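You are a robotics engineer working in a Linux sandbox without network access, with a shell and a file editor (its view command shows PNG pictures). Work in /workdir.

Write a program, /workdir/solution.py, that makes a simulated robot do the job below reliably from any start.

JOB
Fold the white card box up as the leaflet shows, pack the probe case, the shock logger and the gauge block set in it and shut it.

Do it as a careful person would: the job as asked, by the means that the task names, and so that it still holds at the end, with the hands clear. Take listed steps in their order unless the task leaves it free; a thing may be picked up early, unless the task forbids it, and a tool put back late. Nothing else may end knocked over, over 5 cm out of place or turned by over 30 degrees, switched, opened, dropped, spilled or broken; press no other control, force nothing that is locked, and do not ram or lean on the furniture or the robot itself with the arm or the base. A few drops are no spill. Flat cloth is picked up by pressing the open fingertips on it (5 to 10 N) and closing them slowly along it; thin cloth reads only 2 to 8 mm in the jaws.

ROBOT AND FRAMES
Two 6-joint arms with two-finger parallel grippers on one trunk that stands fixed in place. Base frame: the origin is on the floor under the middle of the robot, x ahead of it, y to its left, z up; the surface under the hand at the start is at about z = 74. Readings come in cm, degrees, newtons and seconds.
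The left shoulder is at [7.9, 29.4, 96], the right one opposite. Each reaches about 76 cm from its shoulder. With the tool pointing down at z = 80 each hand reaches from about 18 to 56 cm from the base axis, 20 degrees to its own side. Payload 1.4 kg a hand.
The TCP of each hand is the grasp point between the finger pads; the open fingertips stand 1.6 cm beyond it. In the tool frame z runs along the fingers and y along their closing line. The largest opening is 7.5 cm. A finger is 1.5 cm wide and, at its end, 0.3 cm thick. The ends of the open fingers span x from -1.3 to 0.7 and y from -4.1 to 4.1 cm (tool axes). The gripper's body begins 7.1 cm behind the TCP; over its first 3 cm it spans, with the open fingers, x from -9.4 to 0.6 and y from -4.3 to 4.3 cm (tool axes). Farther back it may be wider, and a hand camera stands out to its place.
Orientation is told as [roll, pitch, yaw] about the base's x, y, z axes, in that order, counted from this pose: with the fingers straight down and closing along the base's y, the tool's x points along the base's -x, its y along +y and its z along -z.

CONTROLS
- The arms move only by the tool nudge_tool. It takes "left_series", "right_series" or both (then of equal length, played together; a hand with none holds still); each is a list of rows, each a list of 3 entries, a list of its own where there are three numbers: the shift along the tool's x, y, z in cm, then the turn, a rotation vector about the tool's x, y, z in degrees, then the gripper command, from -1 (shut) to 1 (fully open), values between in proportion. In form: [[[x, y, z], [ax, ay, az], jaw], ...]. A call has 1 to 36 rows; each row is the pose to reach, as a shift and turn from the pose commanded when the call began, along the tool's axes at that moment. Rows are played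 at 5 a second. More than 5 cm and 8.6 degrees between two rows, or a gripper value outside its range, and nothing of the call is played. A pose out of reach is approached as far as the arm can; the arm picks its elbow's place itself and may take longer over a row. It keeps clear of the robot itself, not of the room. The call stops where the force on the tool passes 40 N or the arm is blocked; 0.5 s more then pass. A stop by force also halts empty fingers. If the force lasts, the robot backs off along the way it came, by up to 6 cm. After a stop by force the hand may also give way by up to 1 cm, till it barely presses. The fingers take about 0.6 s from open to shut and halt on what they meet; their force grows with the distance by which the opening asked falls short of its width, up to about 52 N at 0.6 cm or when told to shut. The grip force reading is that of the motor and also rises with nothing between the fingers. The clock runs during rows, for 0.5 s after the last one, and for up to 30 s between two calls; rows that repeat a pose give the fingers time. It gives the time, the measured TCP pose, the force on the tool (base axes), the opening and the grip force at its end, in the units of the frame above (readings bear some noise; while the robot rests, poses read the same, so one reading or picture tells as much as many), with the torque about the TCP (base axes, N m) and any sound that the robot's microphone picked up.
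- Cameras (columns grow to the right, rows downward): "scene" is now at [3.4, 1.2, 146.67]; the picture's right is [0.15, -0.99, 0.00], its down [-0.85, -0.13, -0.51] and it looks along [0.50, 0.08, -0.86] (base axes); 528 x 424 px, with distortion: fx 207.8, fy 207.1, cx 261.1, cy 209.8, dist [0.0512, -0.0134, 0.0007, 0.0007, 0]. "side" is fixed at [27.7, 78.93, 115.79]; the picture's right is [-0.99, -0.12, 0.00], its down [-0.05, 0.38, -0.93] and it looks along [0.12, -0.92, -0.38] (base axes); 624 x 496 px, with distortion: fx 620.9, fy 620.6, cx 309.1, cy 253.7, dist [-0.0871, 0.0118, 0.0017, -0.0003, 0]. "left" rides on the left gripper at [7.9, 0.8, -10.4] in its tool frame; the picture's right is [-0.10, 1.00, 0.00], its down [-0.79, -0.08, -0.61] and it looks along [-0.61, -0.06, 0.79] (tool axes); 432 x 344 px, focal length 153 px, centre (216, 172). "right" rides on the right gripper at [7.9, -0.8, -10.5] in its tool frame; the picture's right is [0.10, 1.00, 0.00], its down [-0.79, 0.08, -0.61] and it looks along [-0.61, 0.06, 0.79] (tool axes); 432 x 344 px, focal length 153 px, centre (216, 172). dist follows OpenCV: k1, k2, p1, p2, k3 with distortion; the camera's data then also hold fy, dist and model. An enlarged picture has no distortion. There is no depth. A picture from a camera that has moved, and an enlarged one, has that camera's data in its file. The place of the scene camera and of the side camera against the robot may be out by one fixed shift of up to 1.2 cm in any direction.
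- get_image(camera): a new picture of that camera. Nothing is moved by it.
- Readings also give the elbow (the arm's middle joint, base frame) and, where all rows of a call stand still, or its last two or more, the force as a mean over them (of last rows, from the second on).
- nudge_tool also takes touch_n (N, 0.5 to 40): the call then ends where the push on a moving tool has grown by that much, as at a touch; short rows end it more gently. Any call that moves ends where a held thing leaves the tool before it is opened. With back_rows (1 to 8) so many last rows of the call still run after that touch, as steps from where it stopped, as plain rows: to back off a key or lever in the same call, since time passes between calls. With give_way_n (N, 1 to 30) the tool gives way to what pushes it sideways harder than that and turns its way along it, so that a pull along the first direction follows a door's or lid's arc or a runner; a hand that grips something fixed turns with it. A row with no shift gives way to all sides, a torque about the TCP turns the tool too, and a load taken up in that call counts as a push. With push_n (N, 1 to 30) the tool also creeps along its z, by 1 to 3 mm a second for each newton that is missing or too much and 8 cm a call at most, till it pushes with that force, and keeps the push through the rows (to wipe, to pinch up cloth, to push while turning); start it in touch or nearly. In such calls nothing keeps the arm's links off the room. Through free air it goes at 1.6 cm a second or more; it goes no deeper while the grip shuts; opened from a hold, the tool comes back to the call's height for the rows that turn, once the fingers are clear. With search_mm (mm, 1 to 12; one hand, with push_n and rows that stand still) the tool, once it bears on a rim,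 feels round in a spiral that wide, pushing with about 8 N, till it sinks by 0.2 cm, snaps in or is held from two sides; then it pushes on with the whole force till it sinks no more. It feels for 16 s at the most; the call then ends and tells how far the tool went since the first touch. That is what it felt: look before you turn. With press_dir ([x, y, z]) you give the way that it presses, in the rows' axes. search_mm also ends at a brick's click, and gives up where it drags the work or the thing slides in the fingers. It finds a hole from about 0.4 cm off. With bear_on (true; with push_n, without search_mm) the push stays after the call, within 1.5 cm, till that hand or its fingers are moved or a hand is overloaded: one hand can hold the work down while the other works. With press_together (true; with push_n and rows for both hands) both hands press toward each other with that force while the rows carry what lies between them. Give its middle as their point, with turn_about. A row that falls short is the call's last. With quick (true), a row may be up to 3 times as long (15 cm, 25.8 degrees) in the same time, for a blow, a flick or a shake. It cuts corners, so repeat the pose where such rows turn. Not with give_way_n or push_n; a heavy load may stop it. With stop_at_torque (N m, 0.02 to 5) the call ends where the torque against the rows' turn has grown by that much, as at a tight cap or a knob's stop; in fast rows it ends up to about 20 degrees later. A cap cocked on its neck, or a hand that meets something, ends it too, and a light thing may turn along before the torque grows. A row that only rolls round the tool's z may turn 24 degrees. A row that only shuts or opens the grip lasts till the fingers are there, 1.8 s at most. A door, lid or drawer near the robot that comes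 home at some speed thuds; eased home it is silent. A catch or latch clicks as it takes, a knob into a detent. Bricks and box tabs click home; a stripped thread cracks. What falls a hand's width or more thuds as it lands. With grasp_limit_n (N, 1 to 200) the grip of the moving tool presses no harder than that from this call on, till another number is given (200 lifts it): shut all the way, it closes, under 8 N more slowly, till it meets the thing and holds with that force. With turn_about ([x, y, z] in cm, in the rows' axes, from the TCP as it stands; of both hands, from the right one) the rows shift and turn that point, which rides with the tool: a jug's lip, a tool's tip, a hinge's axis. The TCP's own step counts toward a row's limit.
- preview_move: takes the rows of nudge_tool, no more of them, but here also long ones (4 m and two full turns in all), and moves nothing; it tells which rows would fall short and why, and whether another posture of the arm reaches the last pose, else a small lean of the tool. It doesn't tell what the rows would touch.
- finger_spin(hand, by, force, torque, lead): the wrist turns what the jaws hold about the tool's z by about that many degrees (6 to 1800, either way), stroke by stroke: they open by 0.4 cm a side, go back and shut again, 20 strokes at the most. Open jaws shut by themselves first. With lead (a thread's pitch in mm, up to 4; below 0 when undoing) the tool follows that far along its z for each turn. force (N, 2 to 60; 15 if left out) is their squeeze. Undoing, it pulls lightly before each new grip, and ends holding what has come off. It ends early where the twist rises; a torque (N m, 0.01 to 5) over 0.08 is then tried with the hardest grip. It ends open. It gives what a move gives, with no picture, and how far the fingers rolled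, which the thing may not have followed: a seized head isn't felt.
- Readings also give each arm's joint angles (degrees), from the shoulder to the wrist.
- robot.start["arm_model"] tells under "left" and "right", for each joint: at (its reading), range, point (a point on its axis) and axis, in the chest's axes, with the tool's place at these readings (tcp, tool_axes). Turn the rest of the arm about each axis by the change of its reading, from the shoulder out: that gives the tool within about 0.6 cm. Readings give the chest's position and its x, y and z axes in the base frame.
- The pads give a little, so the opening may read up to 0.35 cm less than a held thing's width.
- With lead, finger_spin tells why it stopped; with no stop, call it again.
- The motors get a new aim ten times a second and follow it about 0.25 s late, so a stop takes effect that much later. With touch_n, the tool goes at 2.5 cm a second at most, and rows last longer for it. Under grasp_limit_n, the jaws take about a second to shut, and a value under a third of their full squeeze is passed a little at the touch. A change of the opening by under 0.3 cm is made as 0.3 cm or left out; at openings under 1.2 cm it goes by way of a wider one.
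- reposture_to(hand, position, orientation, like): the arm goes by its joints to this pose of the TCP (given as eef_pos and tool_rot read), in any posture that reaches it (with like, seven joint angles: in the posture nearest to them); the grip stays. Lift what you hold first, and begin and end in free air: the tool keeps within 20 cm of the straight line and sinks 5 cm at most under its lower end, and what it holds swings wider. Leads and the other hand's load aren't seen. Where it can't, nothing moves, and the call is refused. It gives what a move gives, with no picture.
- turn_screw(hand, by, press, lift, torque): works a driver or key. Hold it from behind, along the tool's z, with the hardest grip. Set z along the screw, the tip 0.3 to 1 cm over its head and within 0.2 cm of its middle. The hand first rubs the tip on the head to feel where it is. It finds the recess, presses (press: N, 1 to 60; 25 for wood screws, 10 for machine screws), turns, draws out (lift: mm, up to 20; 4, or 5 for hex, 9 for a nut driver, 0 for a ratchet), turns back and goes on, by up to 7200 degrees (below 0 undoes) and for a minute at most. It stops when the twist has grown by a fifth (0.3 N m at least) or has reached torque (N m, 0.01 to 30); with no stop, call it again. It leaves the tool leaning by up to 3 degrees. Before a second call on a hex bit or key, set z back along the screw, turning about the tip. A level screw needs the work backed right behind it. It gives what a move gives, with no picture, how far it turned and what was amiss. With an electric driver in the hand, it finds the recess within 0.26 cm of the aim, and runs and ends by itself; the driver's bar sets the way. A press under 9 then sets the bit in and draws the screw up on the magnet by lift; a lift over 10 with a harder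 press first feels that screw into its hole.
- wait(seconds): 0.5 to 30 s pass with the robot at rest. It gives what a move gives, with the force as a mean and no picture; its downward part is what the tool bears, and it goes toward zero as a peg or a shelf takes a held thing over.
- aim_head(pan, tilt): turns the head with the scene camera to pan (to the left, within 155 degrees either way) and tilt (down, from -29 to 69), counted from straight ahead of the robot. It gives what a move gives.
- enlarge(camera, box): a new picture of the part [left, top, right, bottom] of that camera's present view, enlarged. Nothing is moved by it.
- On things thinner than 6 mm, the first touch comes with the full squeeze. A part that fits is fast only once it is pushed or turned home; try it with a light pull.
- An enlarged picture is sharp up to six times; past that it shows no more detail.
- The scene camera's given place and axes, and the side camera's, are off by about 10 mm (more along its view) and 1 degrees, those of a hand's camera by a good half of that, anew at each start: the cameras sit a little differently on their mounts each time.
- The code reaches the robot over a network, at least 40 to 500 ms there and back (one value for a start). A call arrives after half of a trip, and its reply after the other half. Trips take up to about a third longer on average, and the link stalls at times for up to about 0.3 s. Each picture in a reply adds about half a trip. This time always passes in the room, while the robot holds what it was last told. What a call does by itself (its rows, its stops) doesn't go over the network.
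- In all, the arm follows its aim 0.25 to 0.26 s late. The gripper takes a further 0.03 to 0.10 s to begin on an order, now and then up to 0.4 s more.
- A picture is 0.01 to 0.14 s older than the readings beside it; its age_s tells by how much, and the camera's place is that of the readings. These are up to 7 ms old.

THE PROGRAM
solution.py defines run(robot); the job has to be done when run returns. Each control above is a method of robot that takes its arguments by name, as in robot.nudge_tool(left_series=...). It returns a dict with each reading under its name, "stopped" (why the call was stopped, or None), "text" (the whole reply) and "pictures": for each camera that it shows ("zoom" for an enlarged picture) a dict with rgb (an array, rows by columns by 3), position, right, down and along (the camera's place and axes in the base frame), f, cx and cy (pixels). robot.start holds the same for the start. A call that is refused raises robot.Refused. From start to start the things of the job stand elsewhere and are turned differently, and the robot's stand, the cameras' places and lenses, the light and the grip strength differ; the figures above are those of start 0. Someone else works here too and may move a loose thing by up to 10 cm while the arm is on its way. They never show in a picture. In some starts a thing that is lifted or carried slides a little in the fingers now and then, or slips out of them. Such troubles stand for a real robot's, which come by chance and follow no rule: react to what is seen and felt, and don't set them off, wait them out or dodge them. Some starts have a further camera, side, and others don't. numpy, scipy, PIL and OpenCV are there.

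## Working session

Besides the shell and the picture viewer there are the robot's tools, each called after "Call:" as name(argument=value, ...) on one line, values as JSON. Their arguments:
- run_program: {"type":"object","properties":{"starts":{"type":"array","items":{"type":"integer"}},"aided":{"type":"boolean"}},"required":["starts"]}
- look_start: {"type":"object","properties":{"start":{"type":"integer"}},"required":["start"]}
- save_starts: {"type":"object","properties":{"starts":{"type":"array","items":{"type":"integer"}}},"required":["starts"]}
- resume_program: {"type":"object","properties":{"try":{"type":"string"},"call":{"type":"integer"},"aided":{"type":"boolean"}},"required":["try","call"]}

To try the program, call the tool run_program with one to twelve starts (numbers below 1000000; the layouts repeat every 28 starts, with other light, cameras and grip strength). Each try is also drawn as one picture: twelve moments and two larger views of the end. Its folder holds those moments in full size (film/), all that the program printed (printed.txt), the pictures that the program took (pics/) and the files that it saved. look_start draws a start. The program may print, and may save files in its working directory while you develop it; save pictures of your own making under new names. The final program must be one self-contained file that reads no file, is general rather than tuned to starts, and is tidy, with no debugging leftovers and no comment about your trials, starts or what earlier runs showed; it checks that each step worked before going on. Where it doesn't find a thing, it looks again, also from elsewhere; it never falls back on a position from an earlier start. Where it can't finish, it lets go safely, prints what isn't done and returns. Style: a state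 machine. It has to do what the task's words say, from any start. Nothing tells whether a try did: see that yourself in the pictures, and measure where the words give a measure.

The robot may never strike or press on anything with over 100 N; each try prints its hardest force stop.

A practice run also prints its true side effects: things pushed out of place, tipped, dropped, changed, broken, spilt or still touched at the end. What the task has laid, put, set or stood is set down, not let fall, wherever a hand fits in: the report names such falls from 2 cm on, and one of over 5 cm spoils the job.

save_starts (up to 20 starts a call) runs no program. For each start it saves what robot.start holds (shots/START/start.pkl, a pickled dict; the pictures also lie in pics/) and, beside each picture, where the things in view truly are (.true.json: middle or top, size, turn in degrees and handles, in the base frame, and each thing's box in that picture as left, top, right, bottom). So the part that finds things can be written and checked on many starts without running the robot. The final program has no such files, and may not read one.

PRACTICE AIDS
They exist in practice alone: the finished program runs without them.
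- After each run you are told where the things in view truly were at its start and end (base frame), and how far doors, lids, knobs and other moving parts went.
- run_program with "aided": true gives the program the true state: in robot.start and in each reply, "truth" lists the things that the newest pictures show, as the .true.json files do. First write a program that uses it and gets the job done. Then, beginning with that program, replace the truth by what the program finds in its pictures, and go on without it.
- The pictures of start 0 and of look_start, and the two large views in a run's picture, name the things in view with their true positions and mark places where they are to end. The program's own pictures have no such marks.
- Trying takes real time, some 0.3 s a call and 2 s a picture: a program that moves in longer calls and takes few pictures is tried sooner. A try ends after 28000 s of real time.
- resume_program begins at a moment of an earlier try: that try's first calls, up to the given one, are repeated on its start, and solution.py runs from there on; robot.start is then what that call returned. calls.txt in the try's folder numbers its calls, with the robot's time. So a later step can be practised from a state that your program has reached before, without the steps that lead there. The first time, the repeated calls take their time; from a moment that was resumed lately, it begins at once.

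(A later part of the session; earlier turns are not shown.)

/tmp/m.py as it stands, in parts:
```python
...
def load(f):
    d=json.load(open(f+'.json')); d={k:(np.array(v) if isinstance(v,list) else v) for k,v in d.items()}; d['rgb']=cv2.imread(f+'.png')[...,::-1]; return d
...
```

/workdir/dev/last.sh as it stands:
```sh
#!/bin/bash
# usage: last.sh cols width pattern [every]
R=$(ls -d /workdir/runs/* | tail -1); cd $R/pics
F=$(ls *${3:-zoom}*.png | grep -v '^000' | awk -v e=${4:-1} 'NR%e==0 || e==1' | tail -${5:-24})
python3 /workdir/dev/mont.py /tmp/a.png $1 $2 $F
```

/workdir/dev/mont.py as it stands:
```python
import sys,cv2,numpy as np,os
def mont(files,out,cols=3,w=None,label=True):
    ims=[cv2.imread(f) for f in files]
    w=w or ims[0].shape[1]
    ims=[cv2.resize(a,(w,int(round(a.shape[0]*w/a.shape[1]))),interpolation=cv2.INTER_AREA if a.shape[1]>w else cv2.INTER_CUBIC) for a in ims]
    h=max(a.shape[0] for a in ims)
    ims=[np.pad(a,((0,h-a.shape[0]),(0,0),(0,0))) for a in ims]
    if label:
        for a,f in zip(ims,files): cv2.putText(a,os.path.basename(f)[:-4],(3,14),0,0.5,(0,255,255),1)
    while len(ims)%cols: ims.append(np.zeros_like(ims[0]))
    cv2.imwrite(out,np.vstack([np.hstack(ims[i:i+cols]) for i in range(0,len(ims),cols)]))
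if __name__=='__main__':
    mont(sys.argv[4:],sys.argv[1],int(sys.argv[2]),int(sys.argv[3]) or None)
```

Call:
resume_program(try="017_start0", call=43, aided=true)

```text
start 0: the program ran to its end; ended at 322 s after 56 calls; force stops 0; side effects: none; picture: runs/018_start0/film.png
truly, at the start (base frame, cm): white card box middle [39.1, -13.5, 74.1], turned 180.0 degrees; probe case middle [40.9, 23.1, 75.4], turned -91.0 degrees; white card box inside top [39.1, -13.7, 74.3], turned 180.0 degrees; shock logger middle [33.2, 22.9, 75.4], turned -84.0 degrees; gauge block set middle [48.6, 23.4, 75.3], turned -86.0 degrees; white card box right front ear middle [27.6, -2.6, 74.1], turned to -0.0 degrees (shut 90.0, open 0.0); white card box right side middle [27.5, -13.4, 74.1], turned to 0.0 degrees (shut 90.0, open 0.0); white card box front wall middle [39.2, -2.9, 74.1], turned to -0.0 degrees (shut 90.0, open 0.0); white card box wall top middle [39.2, -0.1, 74.1], turned to -0.0 degrees (shut 90.0, open 0.0); goods tray middle [40.9, 23.1, 74.5], turned -88.0 degrees; white card box inner wall middle [39.2, 2.7, 74.1], turned to 0.0 degrees (shut 90.0, open 0.0); white card box right back ear middle [27.4, -24.0, 74.1], turned to 0.0 degrees (shut 90.0, open 0.0); white card box back wall middle [39.0, -24.1, 74.1], turned to -0.0 degrees (shut 90.0, open 0.0); white card box left front ear middle [50.8, -2.8, 74.1], turned to -0.0 degrees (shut 90.0, open 0.0); white card box left side middle [50.7, -13.6, 74.1], turned to 0.0 degrees (shut 90.0, open 0.0); white card box right lid wing middle [28.3, -34.4, 74.1], turned to 0.0 degrees (shut 90.0, open 0.0)
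truly, at the end (base frame, cm): white card box middle [43.5, -14.9, 74.2], turned 171.0 degrees; probe case middle [40.9, 23.1, 75.4], turned -91.0 degrees; white card box inside top [43.5, -15.0, 74.3], turned 171.0 degrees; shock logger middle [33.2, 22.9, 75.4], turned -84.0 degrees; gauge block set middle [48.6, 23.4, 75.3], turned -86.0 degrees; white card box right side middle [33.3, -13.3, 76.3], turned to 61.1 degrees (shut 90.0, open 0.0); white card box right back ear middle [31.8, -23.8, 76.3], turned to 0.1 degrees (shut 90.0, open 0.0); white card box right front ear middle [34.9, -2.7, 76.3], turned to -0.0 degrees (shut 90.0, open 0.0); white card box back wall middle [42.0, -25.4, 74.2], turned to -0.0 degrees (shut 90.0, open 0.0); white card box front wall middle [45.1, -4.3, 74.2], turned to 0.2 degrees (shut 90.0, open 0.0); white card box wall top middle [45.5, -1.6, 74.2], turned to -0.0 degrees (shut 90.0, open 0.0); white card box right lid wing middle [29.9, -34.1, 74.2], turned to 0.1 degrees (shut 90.0, open 0.0); white card box inner wall middle [45.9, 1.1, 74.2], turned to -0.0 degrees (shut 90.0, open 0.0); white card box left side middle [55.0, -16.6, 74.2], turned to 0.4 degrees (shut 90.0, open 0.0); white card box lid middle [40.5, -35.4, 74.1], turned to 0.0 degrees (shut 90.0, open 0.0); white card box left back ear middle [53.4, -27.0, 74.2], turned to 0.5 degrees (shut 90.0, open 0.0)
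truly, parts that move: white card box right front ear turns from 90 (shut) to 0 (open) degrees: -0 at the start, -0 to -0 on the way, -0 at the end; white card box right side turns from 90 (shut) to 0 (open) degrees: 0 at the start, 0 to 124.1 on the way, 61.1 at the end; white card box front wall turns from 90 (shut) to 0 (open) degrees: -0 at the start, -0 to 0.2 on the way, 0.2 at the end; white card box wall top turns from 90 (shut) to 0 (open) degrees: -0 at the start, -0 to -0 on the way, -0 at the end; white card box inner wall turns from 90 (shut) to 0 (open) degrees: 0 at the start, 0 to 0 on the way, -0 at the end; white card box right back ear turns from 90 (shut) to 0 (open) degrees: 0 at the start, 0 to 0.1 on the way, 0.1 at the end; white card box back wall turns from 90 (shut) to 0 (open) degrees: -0 at the start, -0 to 0.1 on the way, -0 at the end; white card box left front ear turns from 90 (shut) to 0 (open) degrees: -0 at the start, -0 to -0 on the way, -0 at the end
106 top 0 in [4.28 0.52] out [8.81 2.45] w 4.92 g 0.0 F [-1.  4.  8.] [41.1, -14.6, 74.1] y179.0 t0 | rse=103
109 free in [4.72 1.42] out [11.99  3.28] w 7.5 g 0.1 F [ 1. -2. -2.] [41.1, -14.6, 74.1] y179.0 t0 | rse=71
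125 top 10 in [4.8  0.54] out [8.83 2.3 ] w 4.4 g 0.0 F [1. 2. 7.] [41.6, -14.7, 74.1] y178.0 t0 | rse=100
127 free in [4.79 1.44] out [12.05  3.3 ] w 7.5 g 0.1 F [ 1. -5. -1.] [41.7, -14.7, 74.1] y178.0 t0 | rse=71
164 top 30 in [4.82 0.55] out [8.91 2.36] w 4.47 g 0.1 F [0. 2. 7.] [42.3, -14.8, 74.1] y177.0 t0 | rse=99
166 free in [4.85 1.31] out [12.11  3.19] w 7.5 g 0.0 F [ 1. -4. -2.] [42.4, -14.8, 74.1] y177.0 t0 | rse=71
172 top 0 in [4.72 0.59] out [8.66 2.4 ] w 4.33 g 0.1 F [ 2. -1.  6.] [42.9, -14.9, 74.1] y177.0 t0 | rse=108
174 free in [4.7  1.39] out [11.93  3.23] w 7.47 g 0.0 F [ 1. -4. -1.] [43.2, -15.0, 74.1] y177.0 t0 | rse=71
180 top 0 in [4.8  0.58] out [8.61 2.45] w 4.25 g 0.1 F [-0.  5.  7.] [43.6, -15.0, 74.1] y176.0 t0 | rse=111
182 free in [4.76 1.43] out [11.99  3.25] w 7.45 g 0.0 F [ 1. -4. -2.] [44.0, -15.1, 74.1] y176.0 t0 | rse=71
199 top 10 in [5.91 0.59] out [7.24 1.24] w 1.48 g 1.2 F [1. 1. 6.] [45.5, -15.3, 74.1] y173.0 t0 | rse=115
201 free in [4.79 1.41] out [12.01  3.25] w 7.45 g 0.0 F [ 1. -3. -1.] [45.6, -15.4, 74.1] y173.0 t0 | lbe=1 rse=71
237 top 30 in [5.64 0.57] out [7.13 1.28] w 1.65 g 1.4 F [1. 1. 5.] [47.2, -15.8, 74.1] y171.0 t0 | rse=115
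240 free in [4.87 1.37] out [12.1   3.24] w 7.47 g 0.1 F [ 2. -4. -1.] [47.3, -15.9, 74.1] y171.0 t0 | rse=71
272 wait in [4.95 1.35] out [12.18  3.23] w 7.47 g 0.1 F [ 0. -1. -0.] [47.3, -15.9, 74.1] y171.0 t0 | rse=71
303 wait in [4.97 1.37] out [12.2   3.25] w 7.47 g 0.0 F [ 0. -1. -0.] [47.3, -15.9, 74.1] y171.0 t0 | rse=71
309 back in [10.25  1.17] out [17.72  0.95] w 7.47 g 0.5 F [-2.  1.  1.] [46.4, -15.5, 74.1] y171.0 t0 | rse=65
312 free in [7.59 7.03] out [15.06  6.93] w 7.47 g 0.1 F [-0.  1. -1.] [46.3, -15.6, 74.2] y171.0 t0 | rse=65
318 back in [12.14  1.23] out [19.64  0.95] w 7.5 g 0.2 F [-2.  1.  3.] [43.6, -14.9, 74.1] y171.0 t0 | rse=61
321 free in [7.55 7.02] out [15.02  6.9 ] w 7.47 g 0.1 F [-1. -1. -1.] [43.5, -14.9, 74.2] y171.0 t0 | rse=61
```

```bash
cd /workdir; dev/last.sh 7 230 zoom 1 20
```

```text
(no output)
```

View /tmp/a.png

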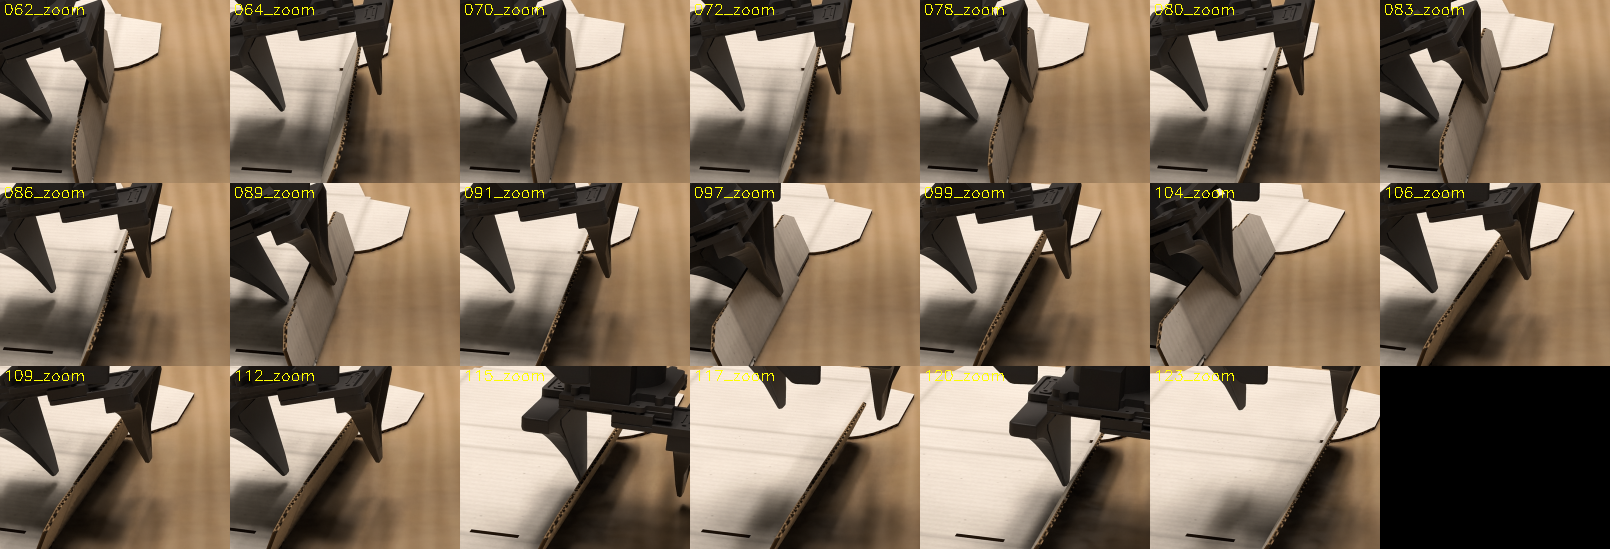

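```bash
cd /workdir; cat dev/lib.py; ls; ls runs
```

```text
import numpy as np, json, cv2
from scipy.spatial.transform import Rotation as Rot
np.set_printoptions(precision=2,suppress=True,linewidth=200)
R0=np.diag([-1.,1.,-1.])
UP=np.array([0,0,1.])
TIP=np.array([0,0,1.6])
def unit(v): v=np.asarray(v,float); return v/np.linalg.norm(v)
def rpy2R(rpy): return Rot.from_euler('xyz',rpy,degrees=True).as_matrix()@R0
def R2rpy(R): return Rot.from_matrix(R@R0.T).as_euler('xyz',degrees=True)
def rot(axis,deg): return Rot.from_rotvec(unit(axis)*np.radians(deg)).as_matrix()
def rvec(R): return Rot.from_matrix(R).as_rotvec(degrees=True)
def frame(z,x):
    z=unit(z); x=unit(np.asarray(x,float)-z*(z@np.asarray(x,float))); return np.stack([x,np.cross(z,x),z],1)
def proj(pic,P):
    d=np.asarray(P,float)-pic['position']
    z=d@pic['along']
    return np.stack([pic['cx']+pic['f']*(d@pic['right'])/z, pic['cy']+pic['f']*(d@pic['down'])/z],-1)
def rodr(a,t):
    K=np.array([[0,-a[2],a[1]],[a[2],0,-a[0]],[-a[1],a[0],0]]); return np.eye(3)+np.sin(t)*K+(1-np.cos(t))*K@K
class Kin:
    J=[0,1,3,4,5,6]
    def __init__(s,m,chest=(0,0,96)):
        s.at=np.array(m['at'])[s.J]; s.rng=np.array(m['range'])[s.J]
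        s.pt=np.array(m['point'])[s.J]+chest; s.ax=np.array([unit(m['axis'][j]) for j in s.J])
        s.tcp=np.array(m['tcp'])+chest; u,_,v=np.linalg.svd(np.array(m['tool_axes']).T); s.R=u@v
    def fk(s,q):
        R=np.eye(3); t=np.zeros(3); P=[];A=[]
        for i in range(6):
            P.append(R@s.pt[i]+t); A.append(R@s.ax[i])
            Ri=rodr(s.ax[i],np.radians(q[i]-s.at[i])); t=R@(s.pt[i]-Ri@s.pt[i])+t; R=R@Ri
        return R@s.tcp+t,R@s.R,np.array(P),np.array(A)
    def ik(s,p,R,q=None,it=40):
        q=np.array(s.at if q is None else q,float)
        for _ in range(it):
            p1,R1,P,A=s.fk(q)
            e=np.r_[p-p1,20*np.radians(rvec(R@R1.T))]
            if e@e<1e-4: break
            J=np.vstack([np.cross(A,p1-P).T,20*A.T])
            d=np.degrees(J.T@np.linalg.solve(J@J.T+0.5*np.eye(6),e))
            q=np.clip(q+d*min(1,25/np.abs(d).max()),s.rng[:,0],s.rng[:,1])
        return q,np.linalg.norm(e)
class Dev:
    def __init__(s,robot):
        s.rb=robot; s.raw=[]; s.r=robot.start; s.cmd={}; s.jaw={}; s.T={}; s.pics=dict(robot.start.get('pictures',{}))
        for h in ('left','right'):
            s.sync(h); s.jaw[h]=np.clip(s.r[h+'_gripper_width']/3.75-1,-1,1)
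        s.note(s.r)
    def note(s,r):
        for t in r.get('truth',[]) or []: s.T[t['name'].replace('white card box ','')]=t
        s.pics.update(r.get('pictures') or {})
        if 'left_eef_pos' in r: s.r=r
        s.remark=[l for l in r.get('text','').split('\n') if not l.startswith(('t:','left_','right_','chest','head pan','taken','stops so far','left joints allow','right joints allow')) and 'times; it has' not in l and 'as much as was asked' not in l and l.strip()]
        if s.remark: print('   >>',' / '.join(s.remark)[:400])
        return r
    def meas(s,h): return np.array(s.r[h+'_eef_pos']),rpy2R(s.r[h+'_tool_rot'])
    def sync(s,h): s.cmd[h]=s.meas(h)
    def box(s):
        b=s.T['white card box']; y=np.radians(b['yaw'])
        s.O=np.array([b['centre'][0],b['centre'][1],74.]); s.B=np.array([[np.sin(y),np.cos(y),0],[-np.cos(y),np.sin(y),0],[0,0,1]])
    def W(s,p): return s.O+s.B@np.asarray(p,float)
    def pose(s,tip,z,x,pt=TIP):
        R=s.B@frame(z,x); return s.W(tip)-R@np.asarray(pt,float),R
    def tip(s,h,pt=TIP):
        p,R=s.meas(h); return s.B.T@(p+R@pt-s.O)
    def ctip(s,h,pt=TIP):
        p,R=s.cmd[h]; return s.B.T@(p+R@pt-s.O)
    def goto(s,h,pose):
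        s.note(s.rb.reposture_to(hand=h,position=[float(v) for v in pose[0]],orientation=[float(v) for v in R2rpy(pose[1])])); s.cmd[h]=pose
    def rows(s,h,poses,step,jaw,turn=8):
        out=[]; p0,Ra=s.cmd[h]
        for w in poses:
            p,R=w[0],w[1]; j=w[2] if len(w)>2 else jaw
            v=rvec(Ra.T@R); n=int(max(1,np.ceil(np.linalg.norm(p-p0)/step),np.ceil(np.linalg.norm(v)/turn)))
            for k in range(1,n+1): out.append((p0+(p-p0)*k/n,Ra@Rot.from_rotvec(v*k/n,degrees=True).as_matrix(),j))
            p0,Ra=p,R
        return out
    def move(s,h,poses,step=2.5,jaw=None,turn=8,**kw):
        if isinstance(poses,tuple): poses=[poses]
        return s.play({h:s.rows(h,poses,step,s.jaw[h] if jaw is None else jaw,turn)},**kw)
    def play(s,rows,**kw):
        n=max(len(v) for v in rows.values()); rows={h:v+[v[-1]]*(n-len(v)) for h,v in rows.items()}
        for k in range(0,n,36):
            a={}
            for h,v in rows.items():
                p0,Ra=s.cmd[h]
                a[h+'_series']=[[(Ra.T@(p-p0)).tolist(),rvec(Ra.T@R).tolist(),float(j)] for p,R,j in v[k:k+36]]
            r=s.note(s.rb.nudge_tool(**a,**kw))
            for h,v in rows.items():
                l=v[k:k+36][-1]; s.cmd[h]=l[:2]; s.jaw[h]=l[2]
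            s.raw.append(({k:v for k,v in r.items() if k!='pictures'},dict(s.cmd)))
            import pickle; pickle.dump(s.raw,open('raw.pkl','wb'))
            if r['stopped'] or 'push_n' in kw or 'out of reach' in r['text']:
                for h in rows: s.sync(h)
                break
        return r
    def hold(s,h,n=2,jaw=None,**kw): return s.move(h,[s.cmd[h]]*n,jaw=jaw,**kw)
    def zoom(s,P,size=14,cam='scene'):
        if cam not in s.pics: s.note(s.rb.get_image(camera=cam))
        p=s.pics[cam]; c=proj(p,s.W(P)); d=(s.W(P)-p['position'])@p['along']; w=size*p['f']/d
        H,Wd=p['rgb'].shape[:2]
        return s.note(s.rb.enlarge(camera=cam,box=[int(max(0,c[0]-w)),int(max(0,c[1]-w*.8)),int(min(Wd,c[0]+w)),int(min(H,c[1]+w*.8))]))
    def ang(s):
        b=s.T['white card box']
        return 'box %s y%s t%s | '%(b['centre'],b['yaw'],b['tilt'])+' '.join('%s=%d'%(''.join(w[0] for w in n.split())+(n[-1] if n in('left side','right side','lid') else ''),round(t['now'])) for n,t in sorted(s.T.items()) if 'now' in t and abs(t['now'])>0.6)
    def log(s,tag,*hs):
        o='%5.1f %-10s'%(s.r['t'],tag)
        for h in hs: o+=' %s tip%s cmd%s F%s'%(h[0],s.tip(h),s.ctip(h),np.round(s.B.T@np.array(s.r.get(h+'_mean force',s.r[h+'_wrist_force'])),1))
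        print(o,s.ang())
dev
pics
runs
shots
solution.py
start0
003_start0
004_start0
005_start0
006_start0
007_start0
008_start0
009_start0
010_start0
011_start0
012_start0
013_start0
014_start0
015_start0
016_start0
017_start0
018_start0
```

```bash
cd /workdir; cat /tmp/e.py; cat dev/base0.py dev/vis.py dev/mont.py dev/last.sh; ls start0/pics; cat shots/0/pics/*scene.true.json | head -c 6000
```

```text
def run(robot):
    d=Dev(robot); d.note(robot.get_image(camera='scene')); d.note(robot.get_image(camera='side')); d.box()
    def P(y,z,phi,pt):
        a=np.radians(phi); return d.pose([-2,y,z],[0,np.sin(a),-np.cos(a)],[-1,0,0],pt)
    sg=np.sign(frame([0,0,-1],[-1,0,0])[1,1])
    def st(tag):
        w=d.r['right_gripper_width']/2
        d.zoom([-2,9,3],9,'side')
        print('%.0f'%d.r['t'],tag,'in',d.tip('right',[0,-sg*w,1.6])[1:],'out',d.tip('right',[0,sg*w,1.6])[1:],'w',2*w,'g',d.r['right_finger_force'],'F',np.round(d.B.T@d.r.get('right_mean force',d.r['right_wrist_force']),0),d.ang()[4:])
    dd=5.2
    def Q(w,phi,z=-1.5,jaw=None,dy=0,dd=dd): return P(9.15-dd+dy,z+0.3*np.sin(np.radians(phi)),phi,[0,-sg*w/2,1.6])+(w/3.75-1 if jaw is None else jaw,)
    first=True
    for wend,wait in ((4.5,0),(4.5,10),(4.5,30),(3,0),(1.5,0),(1.5,10),(1.5,30)):
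        d.box()
        if first: d.move('right',[Q(7.5,0,1.2,dd=3.5),Q(7.5,15,1.2,dd=4.5)]); first=False
        d.move('right',[Q(7.5,22,1.0),Q(7.5,22,0.3),Q(7.5,22)],step=0.7)
        d.move('right',[Q(w,22) for w in np.linspace(7.5,wend,8)[1:]],grasp_limit_n=18)
        if wait: d.note(robot.wait(seconds=wait))
        st('top %s'%wait)
        d.move('right',[Q(w,22) for w in np.linspace(wend,7.5,6)[1:]]+[Q(7.5,22,1.0),Q(7.5,15,1.2,dd=4)]); st('free')
    d.note(robot.wait(seconds=30)); st('wait')
    d.note(robot.wait(seconds=30)); st('wait')
    # bend back
    d.box()
    for y in (12,14):
        d.move('right',[Q(7.5,0,6,dd=3.5),Q(7.5,0,1.5,dd=3.5)])
        d.move('right',[Q(7.5,0,1.5,dd=1.5),Q(7.5,0,1.2,dd=9.15-y+1),Q(7.5,0,0.6,dd=9.15-y+1)],step=0.5); st('back')
        d.move('right',[Q(7.5,0,7,dd=1.5)],step=1); st('free'); d.box()
import numpy as np, json, cv2
from scipy.spatial.transform import Rotation as Rot
R0=np.diag([-1.,1.,-1.])
def rpy2R(rpy): return Rot.from_euler('xyz',rpy,degrees=True).as_matrix()@R0
def R2rpy(R): return Rot.from_matrix(R@R0.T).as_euler('xyz',degrees=True)
def proj(pic,P):
    d=np.asarray(P,float)-pic['position']
    z=d@pic['along']
    return np.stack([pic['cx']+pic['f']*(d@pic['right'])/z, pic['cy']+pic['f']*(d@pic['down'])/z],-1)
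import sys; sys.path.insert(0,'/workdir/dev')
from base0 import *
def load(f):
    d=json.load(open(f+'.json')); d={k:(np.array(v) if isinstance(v,list) else v) for k,v in d.items()}; d['rgb']=cv2.imread(f+'.png')[...,::-1]; return d
def ray(p,u,v): return p['along']+p['right']*(u-p['cx'])/p['f']+p['down']*(v-p['cy'])/p['f']
def ortho(p,O,ex,ey,xr,yr,s):
    X,Y=np.meshgrid(np.arange(xr[0],xr[1],1/s),np.arange(yr[0],yr[1],1/s))
    uv=proj(p,O+X[...,None]*ex+Y[...,None]*ey).astype(np.float32)
    im=cv2.remap(np.ascontiguousarray(p['rgb'][...,::-1]),uv[...,0],uv[...,1],cv2.INTER_CUBIC)
    return im
def grid(im,xr,yr,s,step=1):
    im=(255*(im/255.)**0.5).astype(np.uint8)
    for x in np.arange(np.ceil(xr[0]),xr[1],step):
        u=int(round((x-xr[0])*s)); im[:,u]=(im[:,u]*0.6+np.array([0,100,0])).astype(np.uint8); cv2.putText(im,'%d'%x,(u+1,10),0,0.35,(255,0,0),1)
    for y in np.arange(np.ceil(yr[0]),yr[1],step):
        u=int(round((y-yr[0])*s)); im[u]=(im[u]*0.6+np.array([0,100,0])).astype(np.uint8); cv2.putText(im,'%d'%y,(1,u-1),0,0.35,(255,0,0),1)
    return im
if __name__=='__main__':
    d='/workdir/runs/004_start0/pics/'
    p=load(d+'009_zoom'); R=rpy2R([0.3,0.2,6.9]); P=np.array([35.86,-0.05,83.69])
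    a=grid(ortho(p,P+R[:,1]*0.5,R[:,0],R[:,2],(-16,11),(-20,3),32),(-16,11),(-20,3),32)
    p=load(d+'015_zoom'); R=rpy2R([0.3,-0.4,-82.9]); P=np.array([36.18,0.02,84.22])
    b=grid(ortho(p,P+R[:,0]*0.6,R[:,1],R[:,2],(-9,9),(-20,3),32),(-9,9),(-20,3),32)
    cv2.imwrite('/tmp/a.png',np.hstack([a,b]))
import sys,cv2,numpy as np,os
def mont(files,out,cols=3,w=None,label=True):
    ims=[cv2.imread(f) for f in files]
    w=w or ims[0].shape[1]
    ims=[cv2.resize(a,(w,int(round(a.shape[0]*w/a.shape[1]))),interpolation=cv2.INTER_AREA if a.shape[1]>w else cv2.INTER_CUBIC) for a in ims]
    h=max(a.shape[0] for a in ims)
    ims=[np.pad(a,((0,h-a.shape[0]),(0,0),(0,0))) for a in ims]
    if label:
        for a,f in zip(ims,files): cv2.putText(a,os.path.basename(f)[:-4],(3,14),0,0.5,(0,255,255),1)
    while len(ims)%cols: ims.append(np.zeros_like(ims[0]))
    cv2.imwrite(out,np.vstack([np.hstack(ims[i:i+cols]) for i in range(0,len(ims),cols)]))
if __name__=='__main__':
    mont(sys.argv[4:],sys.argv[1],int(sys.argv[2]),int(sys.argv[3]) or None)
#!/bin/bash
# usage: last.sh cols width pattern [every]
R=$(ls -d /workdir/runs/* | tail -1); cd $R/pics
F=$(ls *${3:-zoom}*.png | grep -v '^000' | awk -v e=${4:-1} 'NR%e==0 || e==1' | tail -${5:-24})
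python3 /workdir/dev/mont.py /tmp/a.png $1 $2 $F
000_left.json
000_left.png
000_right.json
000_right.png
000_scene.json
000_scene.png
000_side.json
000_side.png
{"time_s": 0.0, "things": [{"name": "white card box", "centre": [39.1, -13.5, 74.1], "size": [18.3, 16.3, 0.3], "yaw": 180.0, "tilt": 0, "foot_top_z": [74.0, 74.3], "box": [286, 213, 330, 258]}, {"name": "probe case", "centre": [40.9, 23.1, 75.4], "size": [11.5, 3.4, 2.0], "yaw": -91.0, "tilt": 0, "foot_top_z": [74.4, 76.4], "box": [202, 208, 233, 221]}, {"name": "white card box inside", "top": [39.1, -13.7, 74.3], "size": [15.6, 12.6], "yaw": 180.0}, {"name": "shock logger", "centre": [33.2, 22.9, 75.4], "size": [7.5, 4.2, 2.0], "yaw": -84.0, "tilt": 0, "foot_top_z": [74.4, 76.4], "box": [202, 226, 223, 238]}, {"name": "gauge block set", "centre": [48.6, 23.4, 75.3], "size": [7.0, 4.6, 1.9], "yaw": -86.0, "tilt": 0, "foot_top_z": [74.4, 76.3], "box": [212, 192, 230, 205]}, {"name": "white card box right front ear", "centre": [27.6, -2.6, 74.1], "handles": [[28.0, -0.4, 74.1]], "moves": "turns", "axis": [1.0, -0.01, 0.0], "pivot": [27.5, -5.6, 74.1], "now": -0.0, "shut_open": [90.0, 0.0], "box": [269, 249, 287, 264]}, {"name": "white card box right side", "centre": [27.5, -13.4, 74.1], "moves": "turns", "axis": [0.01, 1.0, 0.0], "pivot": [30.0, -13.4, 74.1], "now": 0.0, "shut_open": [90.0, 0.0], "box": [285, 252, 331, 272]}, {"name": "white card box front wall", "centre": [39.2, -2.9, 74.1], "moves": "turns", "axis": [1.0, -0.01, 0.0], "pivot": [39.2, -5.3, 74.1], "now": -0.0, "shut_open": [90.0, 0.0], "box": [272, 211, 288, 252]}, {"name": "white card box wall top", "centre": [39.2, -0.1, 74.1], "moves": "turns", "axis": [1.0, -0.01, 0.0], "pivot": [39.2, -0.4, 74.1], "now": -0.0, "shut_open": [90.0, 0.0], "box":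 [271, 233, 275, 248]}, {"name": "goods tray", "centre": [40.9, 23.1, 74.5], "size": [17.0, 25.0, 1.0], "yaw": -88.0, "tilt": 0, "foot_top_z": [74.0, 75.0], "box": [188, 188, 243, 247]}, {"name": "white card box inner wall", "centre": [39.2, 2.7, 74.1], "handles": [[39.3, 4.3, 74.1]], "moves": "turns", "axis": [1.0, -0.01, 0.0], "pivot": [39.2, 0.3, 74.1], "now": 0.0, "shut_open": [90.0, 0.0], "box": [258, 207, 273, 248]}, {"name": "white card box right back ear", "centre": [27.4, -24.0, 74.1], "handles": [[27.8, -26.1, 74.1]], "moves": "turns", "axis": [-1.0, 0.01, 0.0], "pivot": [27.4, -21.2, 74.1], "now": 0.0, "shut_open": [90.0, 0.0], "box": [330, 259, 347, 273]}, {"name": "white card box back wall", "centre": [39.0, -24.1, 74.1], "moves": "turns", "axis": [-1.0, 0.01, 0.0], "pivot": [39.0, -21.6, 74.1], "now": -0.0, "shut_open": [90.0, 0.0], "box": [330, 215, 345, 261]}, {"name": "white card box left front ear", "centre": [50.8, -2.8, 74.1], "handles": [[49.8, -0.6, 74.1]], "moves": "turns", "axis": [1.0, -0.01, 0.0], "pivot": [50.8, -5.8, 74.1], "now": -0.0, "shut_open": [90.0, 0.0]}, {"name": "white card box left side", "centre": [50.7, -13.6, 74.1], "moves": "turns", "axis": [-0.01, -1.0, 0.0], "pivot": [48.3, -13.6, 74.1], "now": 0.0, "shut_open": [90.0, 0.0], "box": [321, 203, 329, 215]}, {"name": "white card box right lid wing", "centre": [28.3, -34.4, 74.1], "handles": [[26.9, -35.6, 74.1]], "moves": "turns", "axis": [0.01, 1.0, 0.0], "pivot": [30.2, -34.1, 74.1], "now": 0.0, "shut_open": [90.0, 0.0], "box": [347, 259, 389, 278]}]}
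```

View /workdir/start0/pics/000_scene.png

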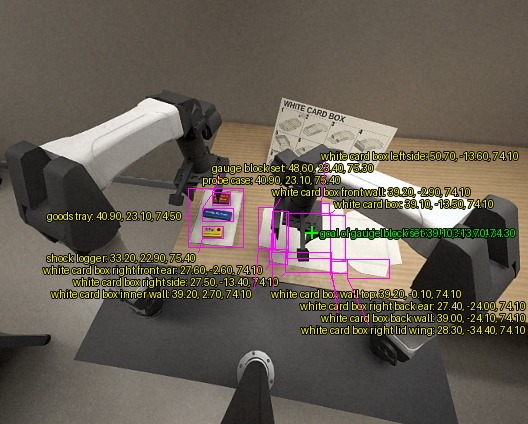

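View /workdir/start0/pics/000_side.png

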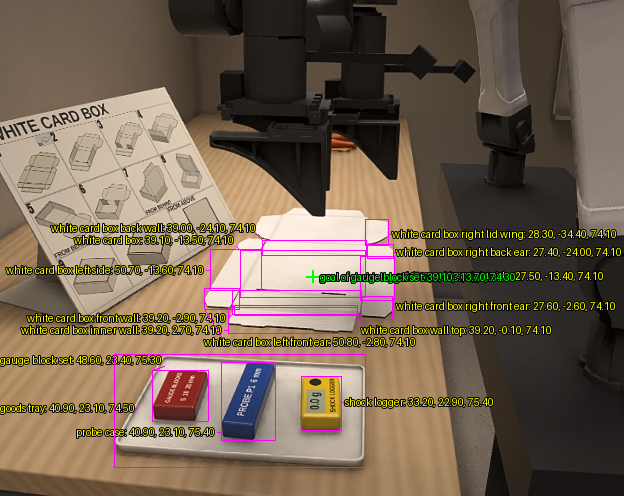

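```bash
cd /workdir; cat runs/017_start0/printed.txt | cut -c1-220 | head -70; echo; cat runs/018_start0/printed.txt | cut -c1-220| head -40; ls pics | head -30
```

```text
10 top in [8.87 0.62] out [10.24  1.2 ] w 1.48 g 0.1 F [ 1. -2. 11.] [38.2, -13.4, 74.1] y180.0 t0 | rse=6
14 free in [8.07 0.97] out [15.57  1.19] w 7.5 g 0.0 F [ 1. -1. -2.] [38.5, -13.5, 74.2] y-180.0 t0 | rse=6
27 top in [8.66 0.84] out [10.32  2.24] w 2.17 g 0.0 F [ 1. -2.  7.] [38.0, -13.6, 74.1] y-179.0 t0 | rse=19
31 free in [7.68 0.88] out [15.17  1.13] w 7.5 g 0.1 F [ 0.  1. -1.] [38.2, -13.8, 74.1] y-179.0 t0 | rse=19
44 top in [8.58 1.16] out [11.52  3.87] w 4.0 g 14.0 F [ 2. -2.  9.] [39.1, -14.0, 74.1] y-180.0 t0 | rse=56
48 free in [7.13 0.89] out [14.59  1.07] w 7.47 g 0.1 F [-0.  1. -1.] [39.3, -14.0, 74.1] y-180.0 t0 | rse=32
61 top in [8.8 0.8] out [9.01 0.94] w 0.25 g 17.7 F [1. 0. 7.] [39.3, -14.2, 74.1] y179.0 t0 | rse=124
64 free in [7.2  0.92] out [14.69  1.17] w 7.5 g 0.0 F [ 0. -1. -1.] [39.7, -14.3, 74.1] y180.0 t0 | rse=67
74 top in [8.27 0.9 ] out [8.47 1.04] w 0.25 g 17.4 F [-0. -0.  8.] [40.2, -14.5, 74.1] y179.0 t0 | rse=124
77 free in [6.97 0.93] out [14.42  1.13] w 7.45 g 0.1 F [ 1. -0. -2.] [40.5, -14.6, 74.1] y179.0 t0 | rse=71
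99 wait in [6.72 1.04] out [14.17  1.16] w 7.45 g 0.0 F [ 0. -0. -0.] [40.5, -14.6, 74.1] y179.0 t0 | rse=71

106 top 0 in [4.28 0.52] out [8.81 2.45] w 4.92 g 0.0 F [-1.  4.  8.] [41.1, -14.6, 74.1] y179.0 t0 | rse=103
109 free in [4.72 1.42] out [11.99  3.28] w 7.5 g 0.1 F [ 1. -2. -2.] [41.1, -14.6, 74.1] y179.0 t0 | rse=71
125 top 10 in [4.8  0.54] out [8.83 2.3 ] w 4.4 g 0.0 F [1. 2. 7.] [41.6, -14.7, 74.1] y178.0 t0 | rse=100
127 free in [4.79 1.44] out [12.05  3.3 ] w 7.5 g 0.1 F [ 1. -5. -1.] [41.7, -14.7, 74.1] y178.0 t0 | rse=71
164 top 30 in [4.82 0.55] out [8.91 2.36] w 4.47 g 0.1 F [0. 2. 7.] [42.3, -14.8, 74.1] y177.0 t0 | rse=99
166 free in [4.85 1.31] out [12.11  3.19] w 7.5 g 0.0 F [ 1. -4. -2.] [42.4, -14.8, 74.1] y177.0 t0 | rse=71
172 top 0 in [4.72 0.59] out [8.66 2.4 ] w 4.33 g 0.1 F [ 2. -1.  6.] [42.9, -14.9, 74.1] y177.0 t0 | rse=108
174 free in [4.7  1.39] out [11.93  3.23] w 7.47 g 0.0 F [ 1. -4. -1.] [43.2, -15.0, 74.1] y177.0 t0 | rse=71
180 top 0 in [4.8  0.58] out [8.61 2.45] w 4.25 g 0.1 F [-0.  5.  7.] [43.6, -15.0, 74.1] y176.0 t0 | rse=111
182 free in [4.76 1.43] out [11.99  3.25] w 7.45 g 0.0 F [ 1. -4. -2.] [44.0, -15.1, 74.1] y176.0 t0 | rse=71
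199 top 10 in [5.91 0.59] out [7.24 1.24] w 1.48 g 1.2 F [1. 1. 6.] [45.5, -15.3, 74.1] y173.0 t0 | rse=115
201 free in [4.79 1.41] out [12.01  3.25] w 7.45 g 0.0 F [ 1. -3. -1.] [45.6, -15.4, 74.1] y173.0 t0 | lbe=1 rse=71
237 top 30 in [5.64 0.57] out [7.13 1.28] w 1.65 g 1.4 F [1. 1. 5.] [47.2, -15.8, 74.1] y171.0 t0 | rse=115
240 free in [4.87 1.37] out [12.1   3.24] w 7.47 g 0.1 F [ 2. -4. -1.] [47.3, -15.9, 74.1] y171.0 t0 | rse=71
272 wait in [4.95 1.35] out [12.18  3.23] w 7.47 g 0.1 F [ 0. -1. -0.] [47.3, -15.9, 74.1] y171.0 t0 | rse=71
303 wait in [4.97 1.37] out [12.2   3.25] w 7.47 g 0.0 F [ 0. -1. -0.] [47.3, -15.9, 74.1] y171.0 t0 | rse=71
309 back in [10.25  1.17] out [17.72  0.95] w 7.47 g 0.5 F [-2.  1.  1.] [46.4, -15.5, 74.1] y171.0 t0 | rse=65
312 free in [7.59 7.03] out [15.06  6.93] w 7.47 g 0.1 F [-0.  1. -1.] [46.3, -15.6, 74.2] y171.0 t0 | rse=65
318 back in [12.14  1.23] out [19.64  0.95] w 7.5 g 0.2 F [-2.  1.  3.] [43.6, -14.9, 74.1] y171.0 t0 | rse=61
321 free in [7.55 7.02] out [15.02  6.9 ] w 7.47 g 0.1 F [-1. -1. -1.] [43.5, -14.9, 74.2] y171.0 t0 | rse=61
```

```bash
cd /workdir; tail -8 runs/017_start0/calls.txt | cut -c1-200; head -5 runs/018_start0/calls.txt | cut -c1-200
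python3 - <<'E'
import json,glob,numpy as np
for s in range(28):
    T={}
    for f in glob.glob(f'shots/{s}/pics/*.true.json'):
        for t in json.load(open(f))['things']: T[t['name']]=t
    b=T['white card box']; tr=T.get('goods tray'); 
    o=[n for n in T if not n.startswith('white card box') and n not in('goods tray','probe case','shock logger','gauge block set')]
    print(s,b['centre'][:2],b['yaw'],b['size'][:2],'tray',tr['centre'][:2],tr['yaw'],[(n[:8],T[n].get('centre',[0,0])[:2],T[n].get('yaw'),T[n].get('size')) for n in o])
E
```

```text
36 69.5 s nudge_tool
37 72.8 s nudge_tool
38 74.1 s nudge_tool
39 74.4 s enlarge
40 77.3 s nudge_tool
41 77.6 s enlarge
42 98.6 s wait
43 98.9 s enlarge
1 1.5 s reposture_to
2 2.8 s nudge_tool
3 4.8 s nudge_tool
4 6.2 s nudge_tool
5 8.0 s nudge_tool
0 [39.1, -13.5] 180.0 [18.3, 16.3] tray [40.9, 23.1] -88.0 []Traceback (most recent call last):
  File "<stdin>", line 8, in <module>
TypeError: 'NoneType' object is not subscriptable
```

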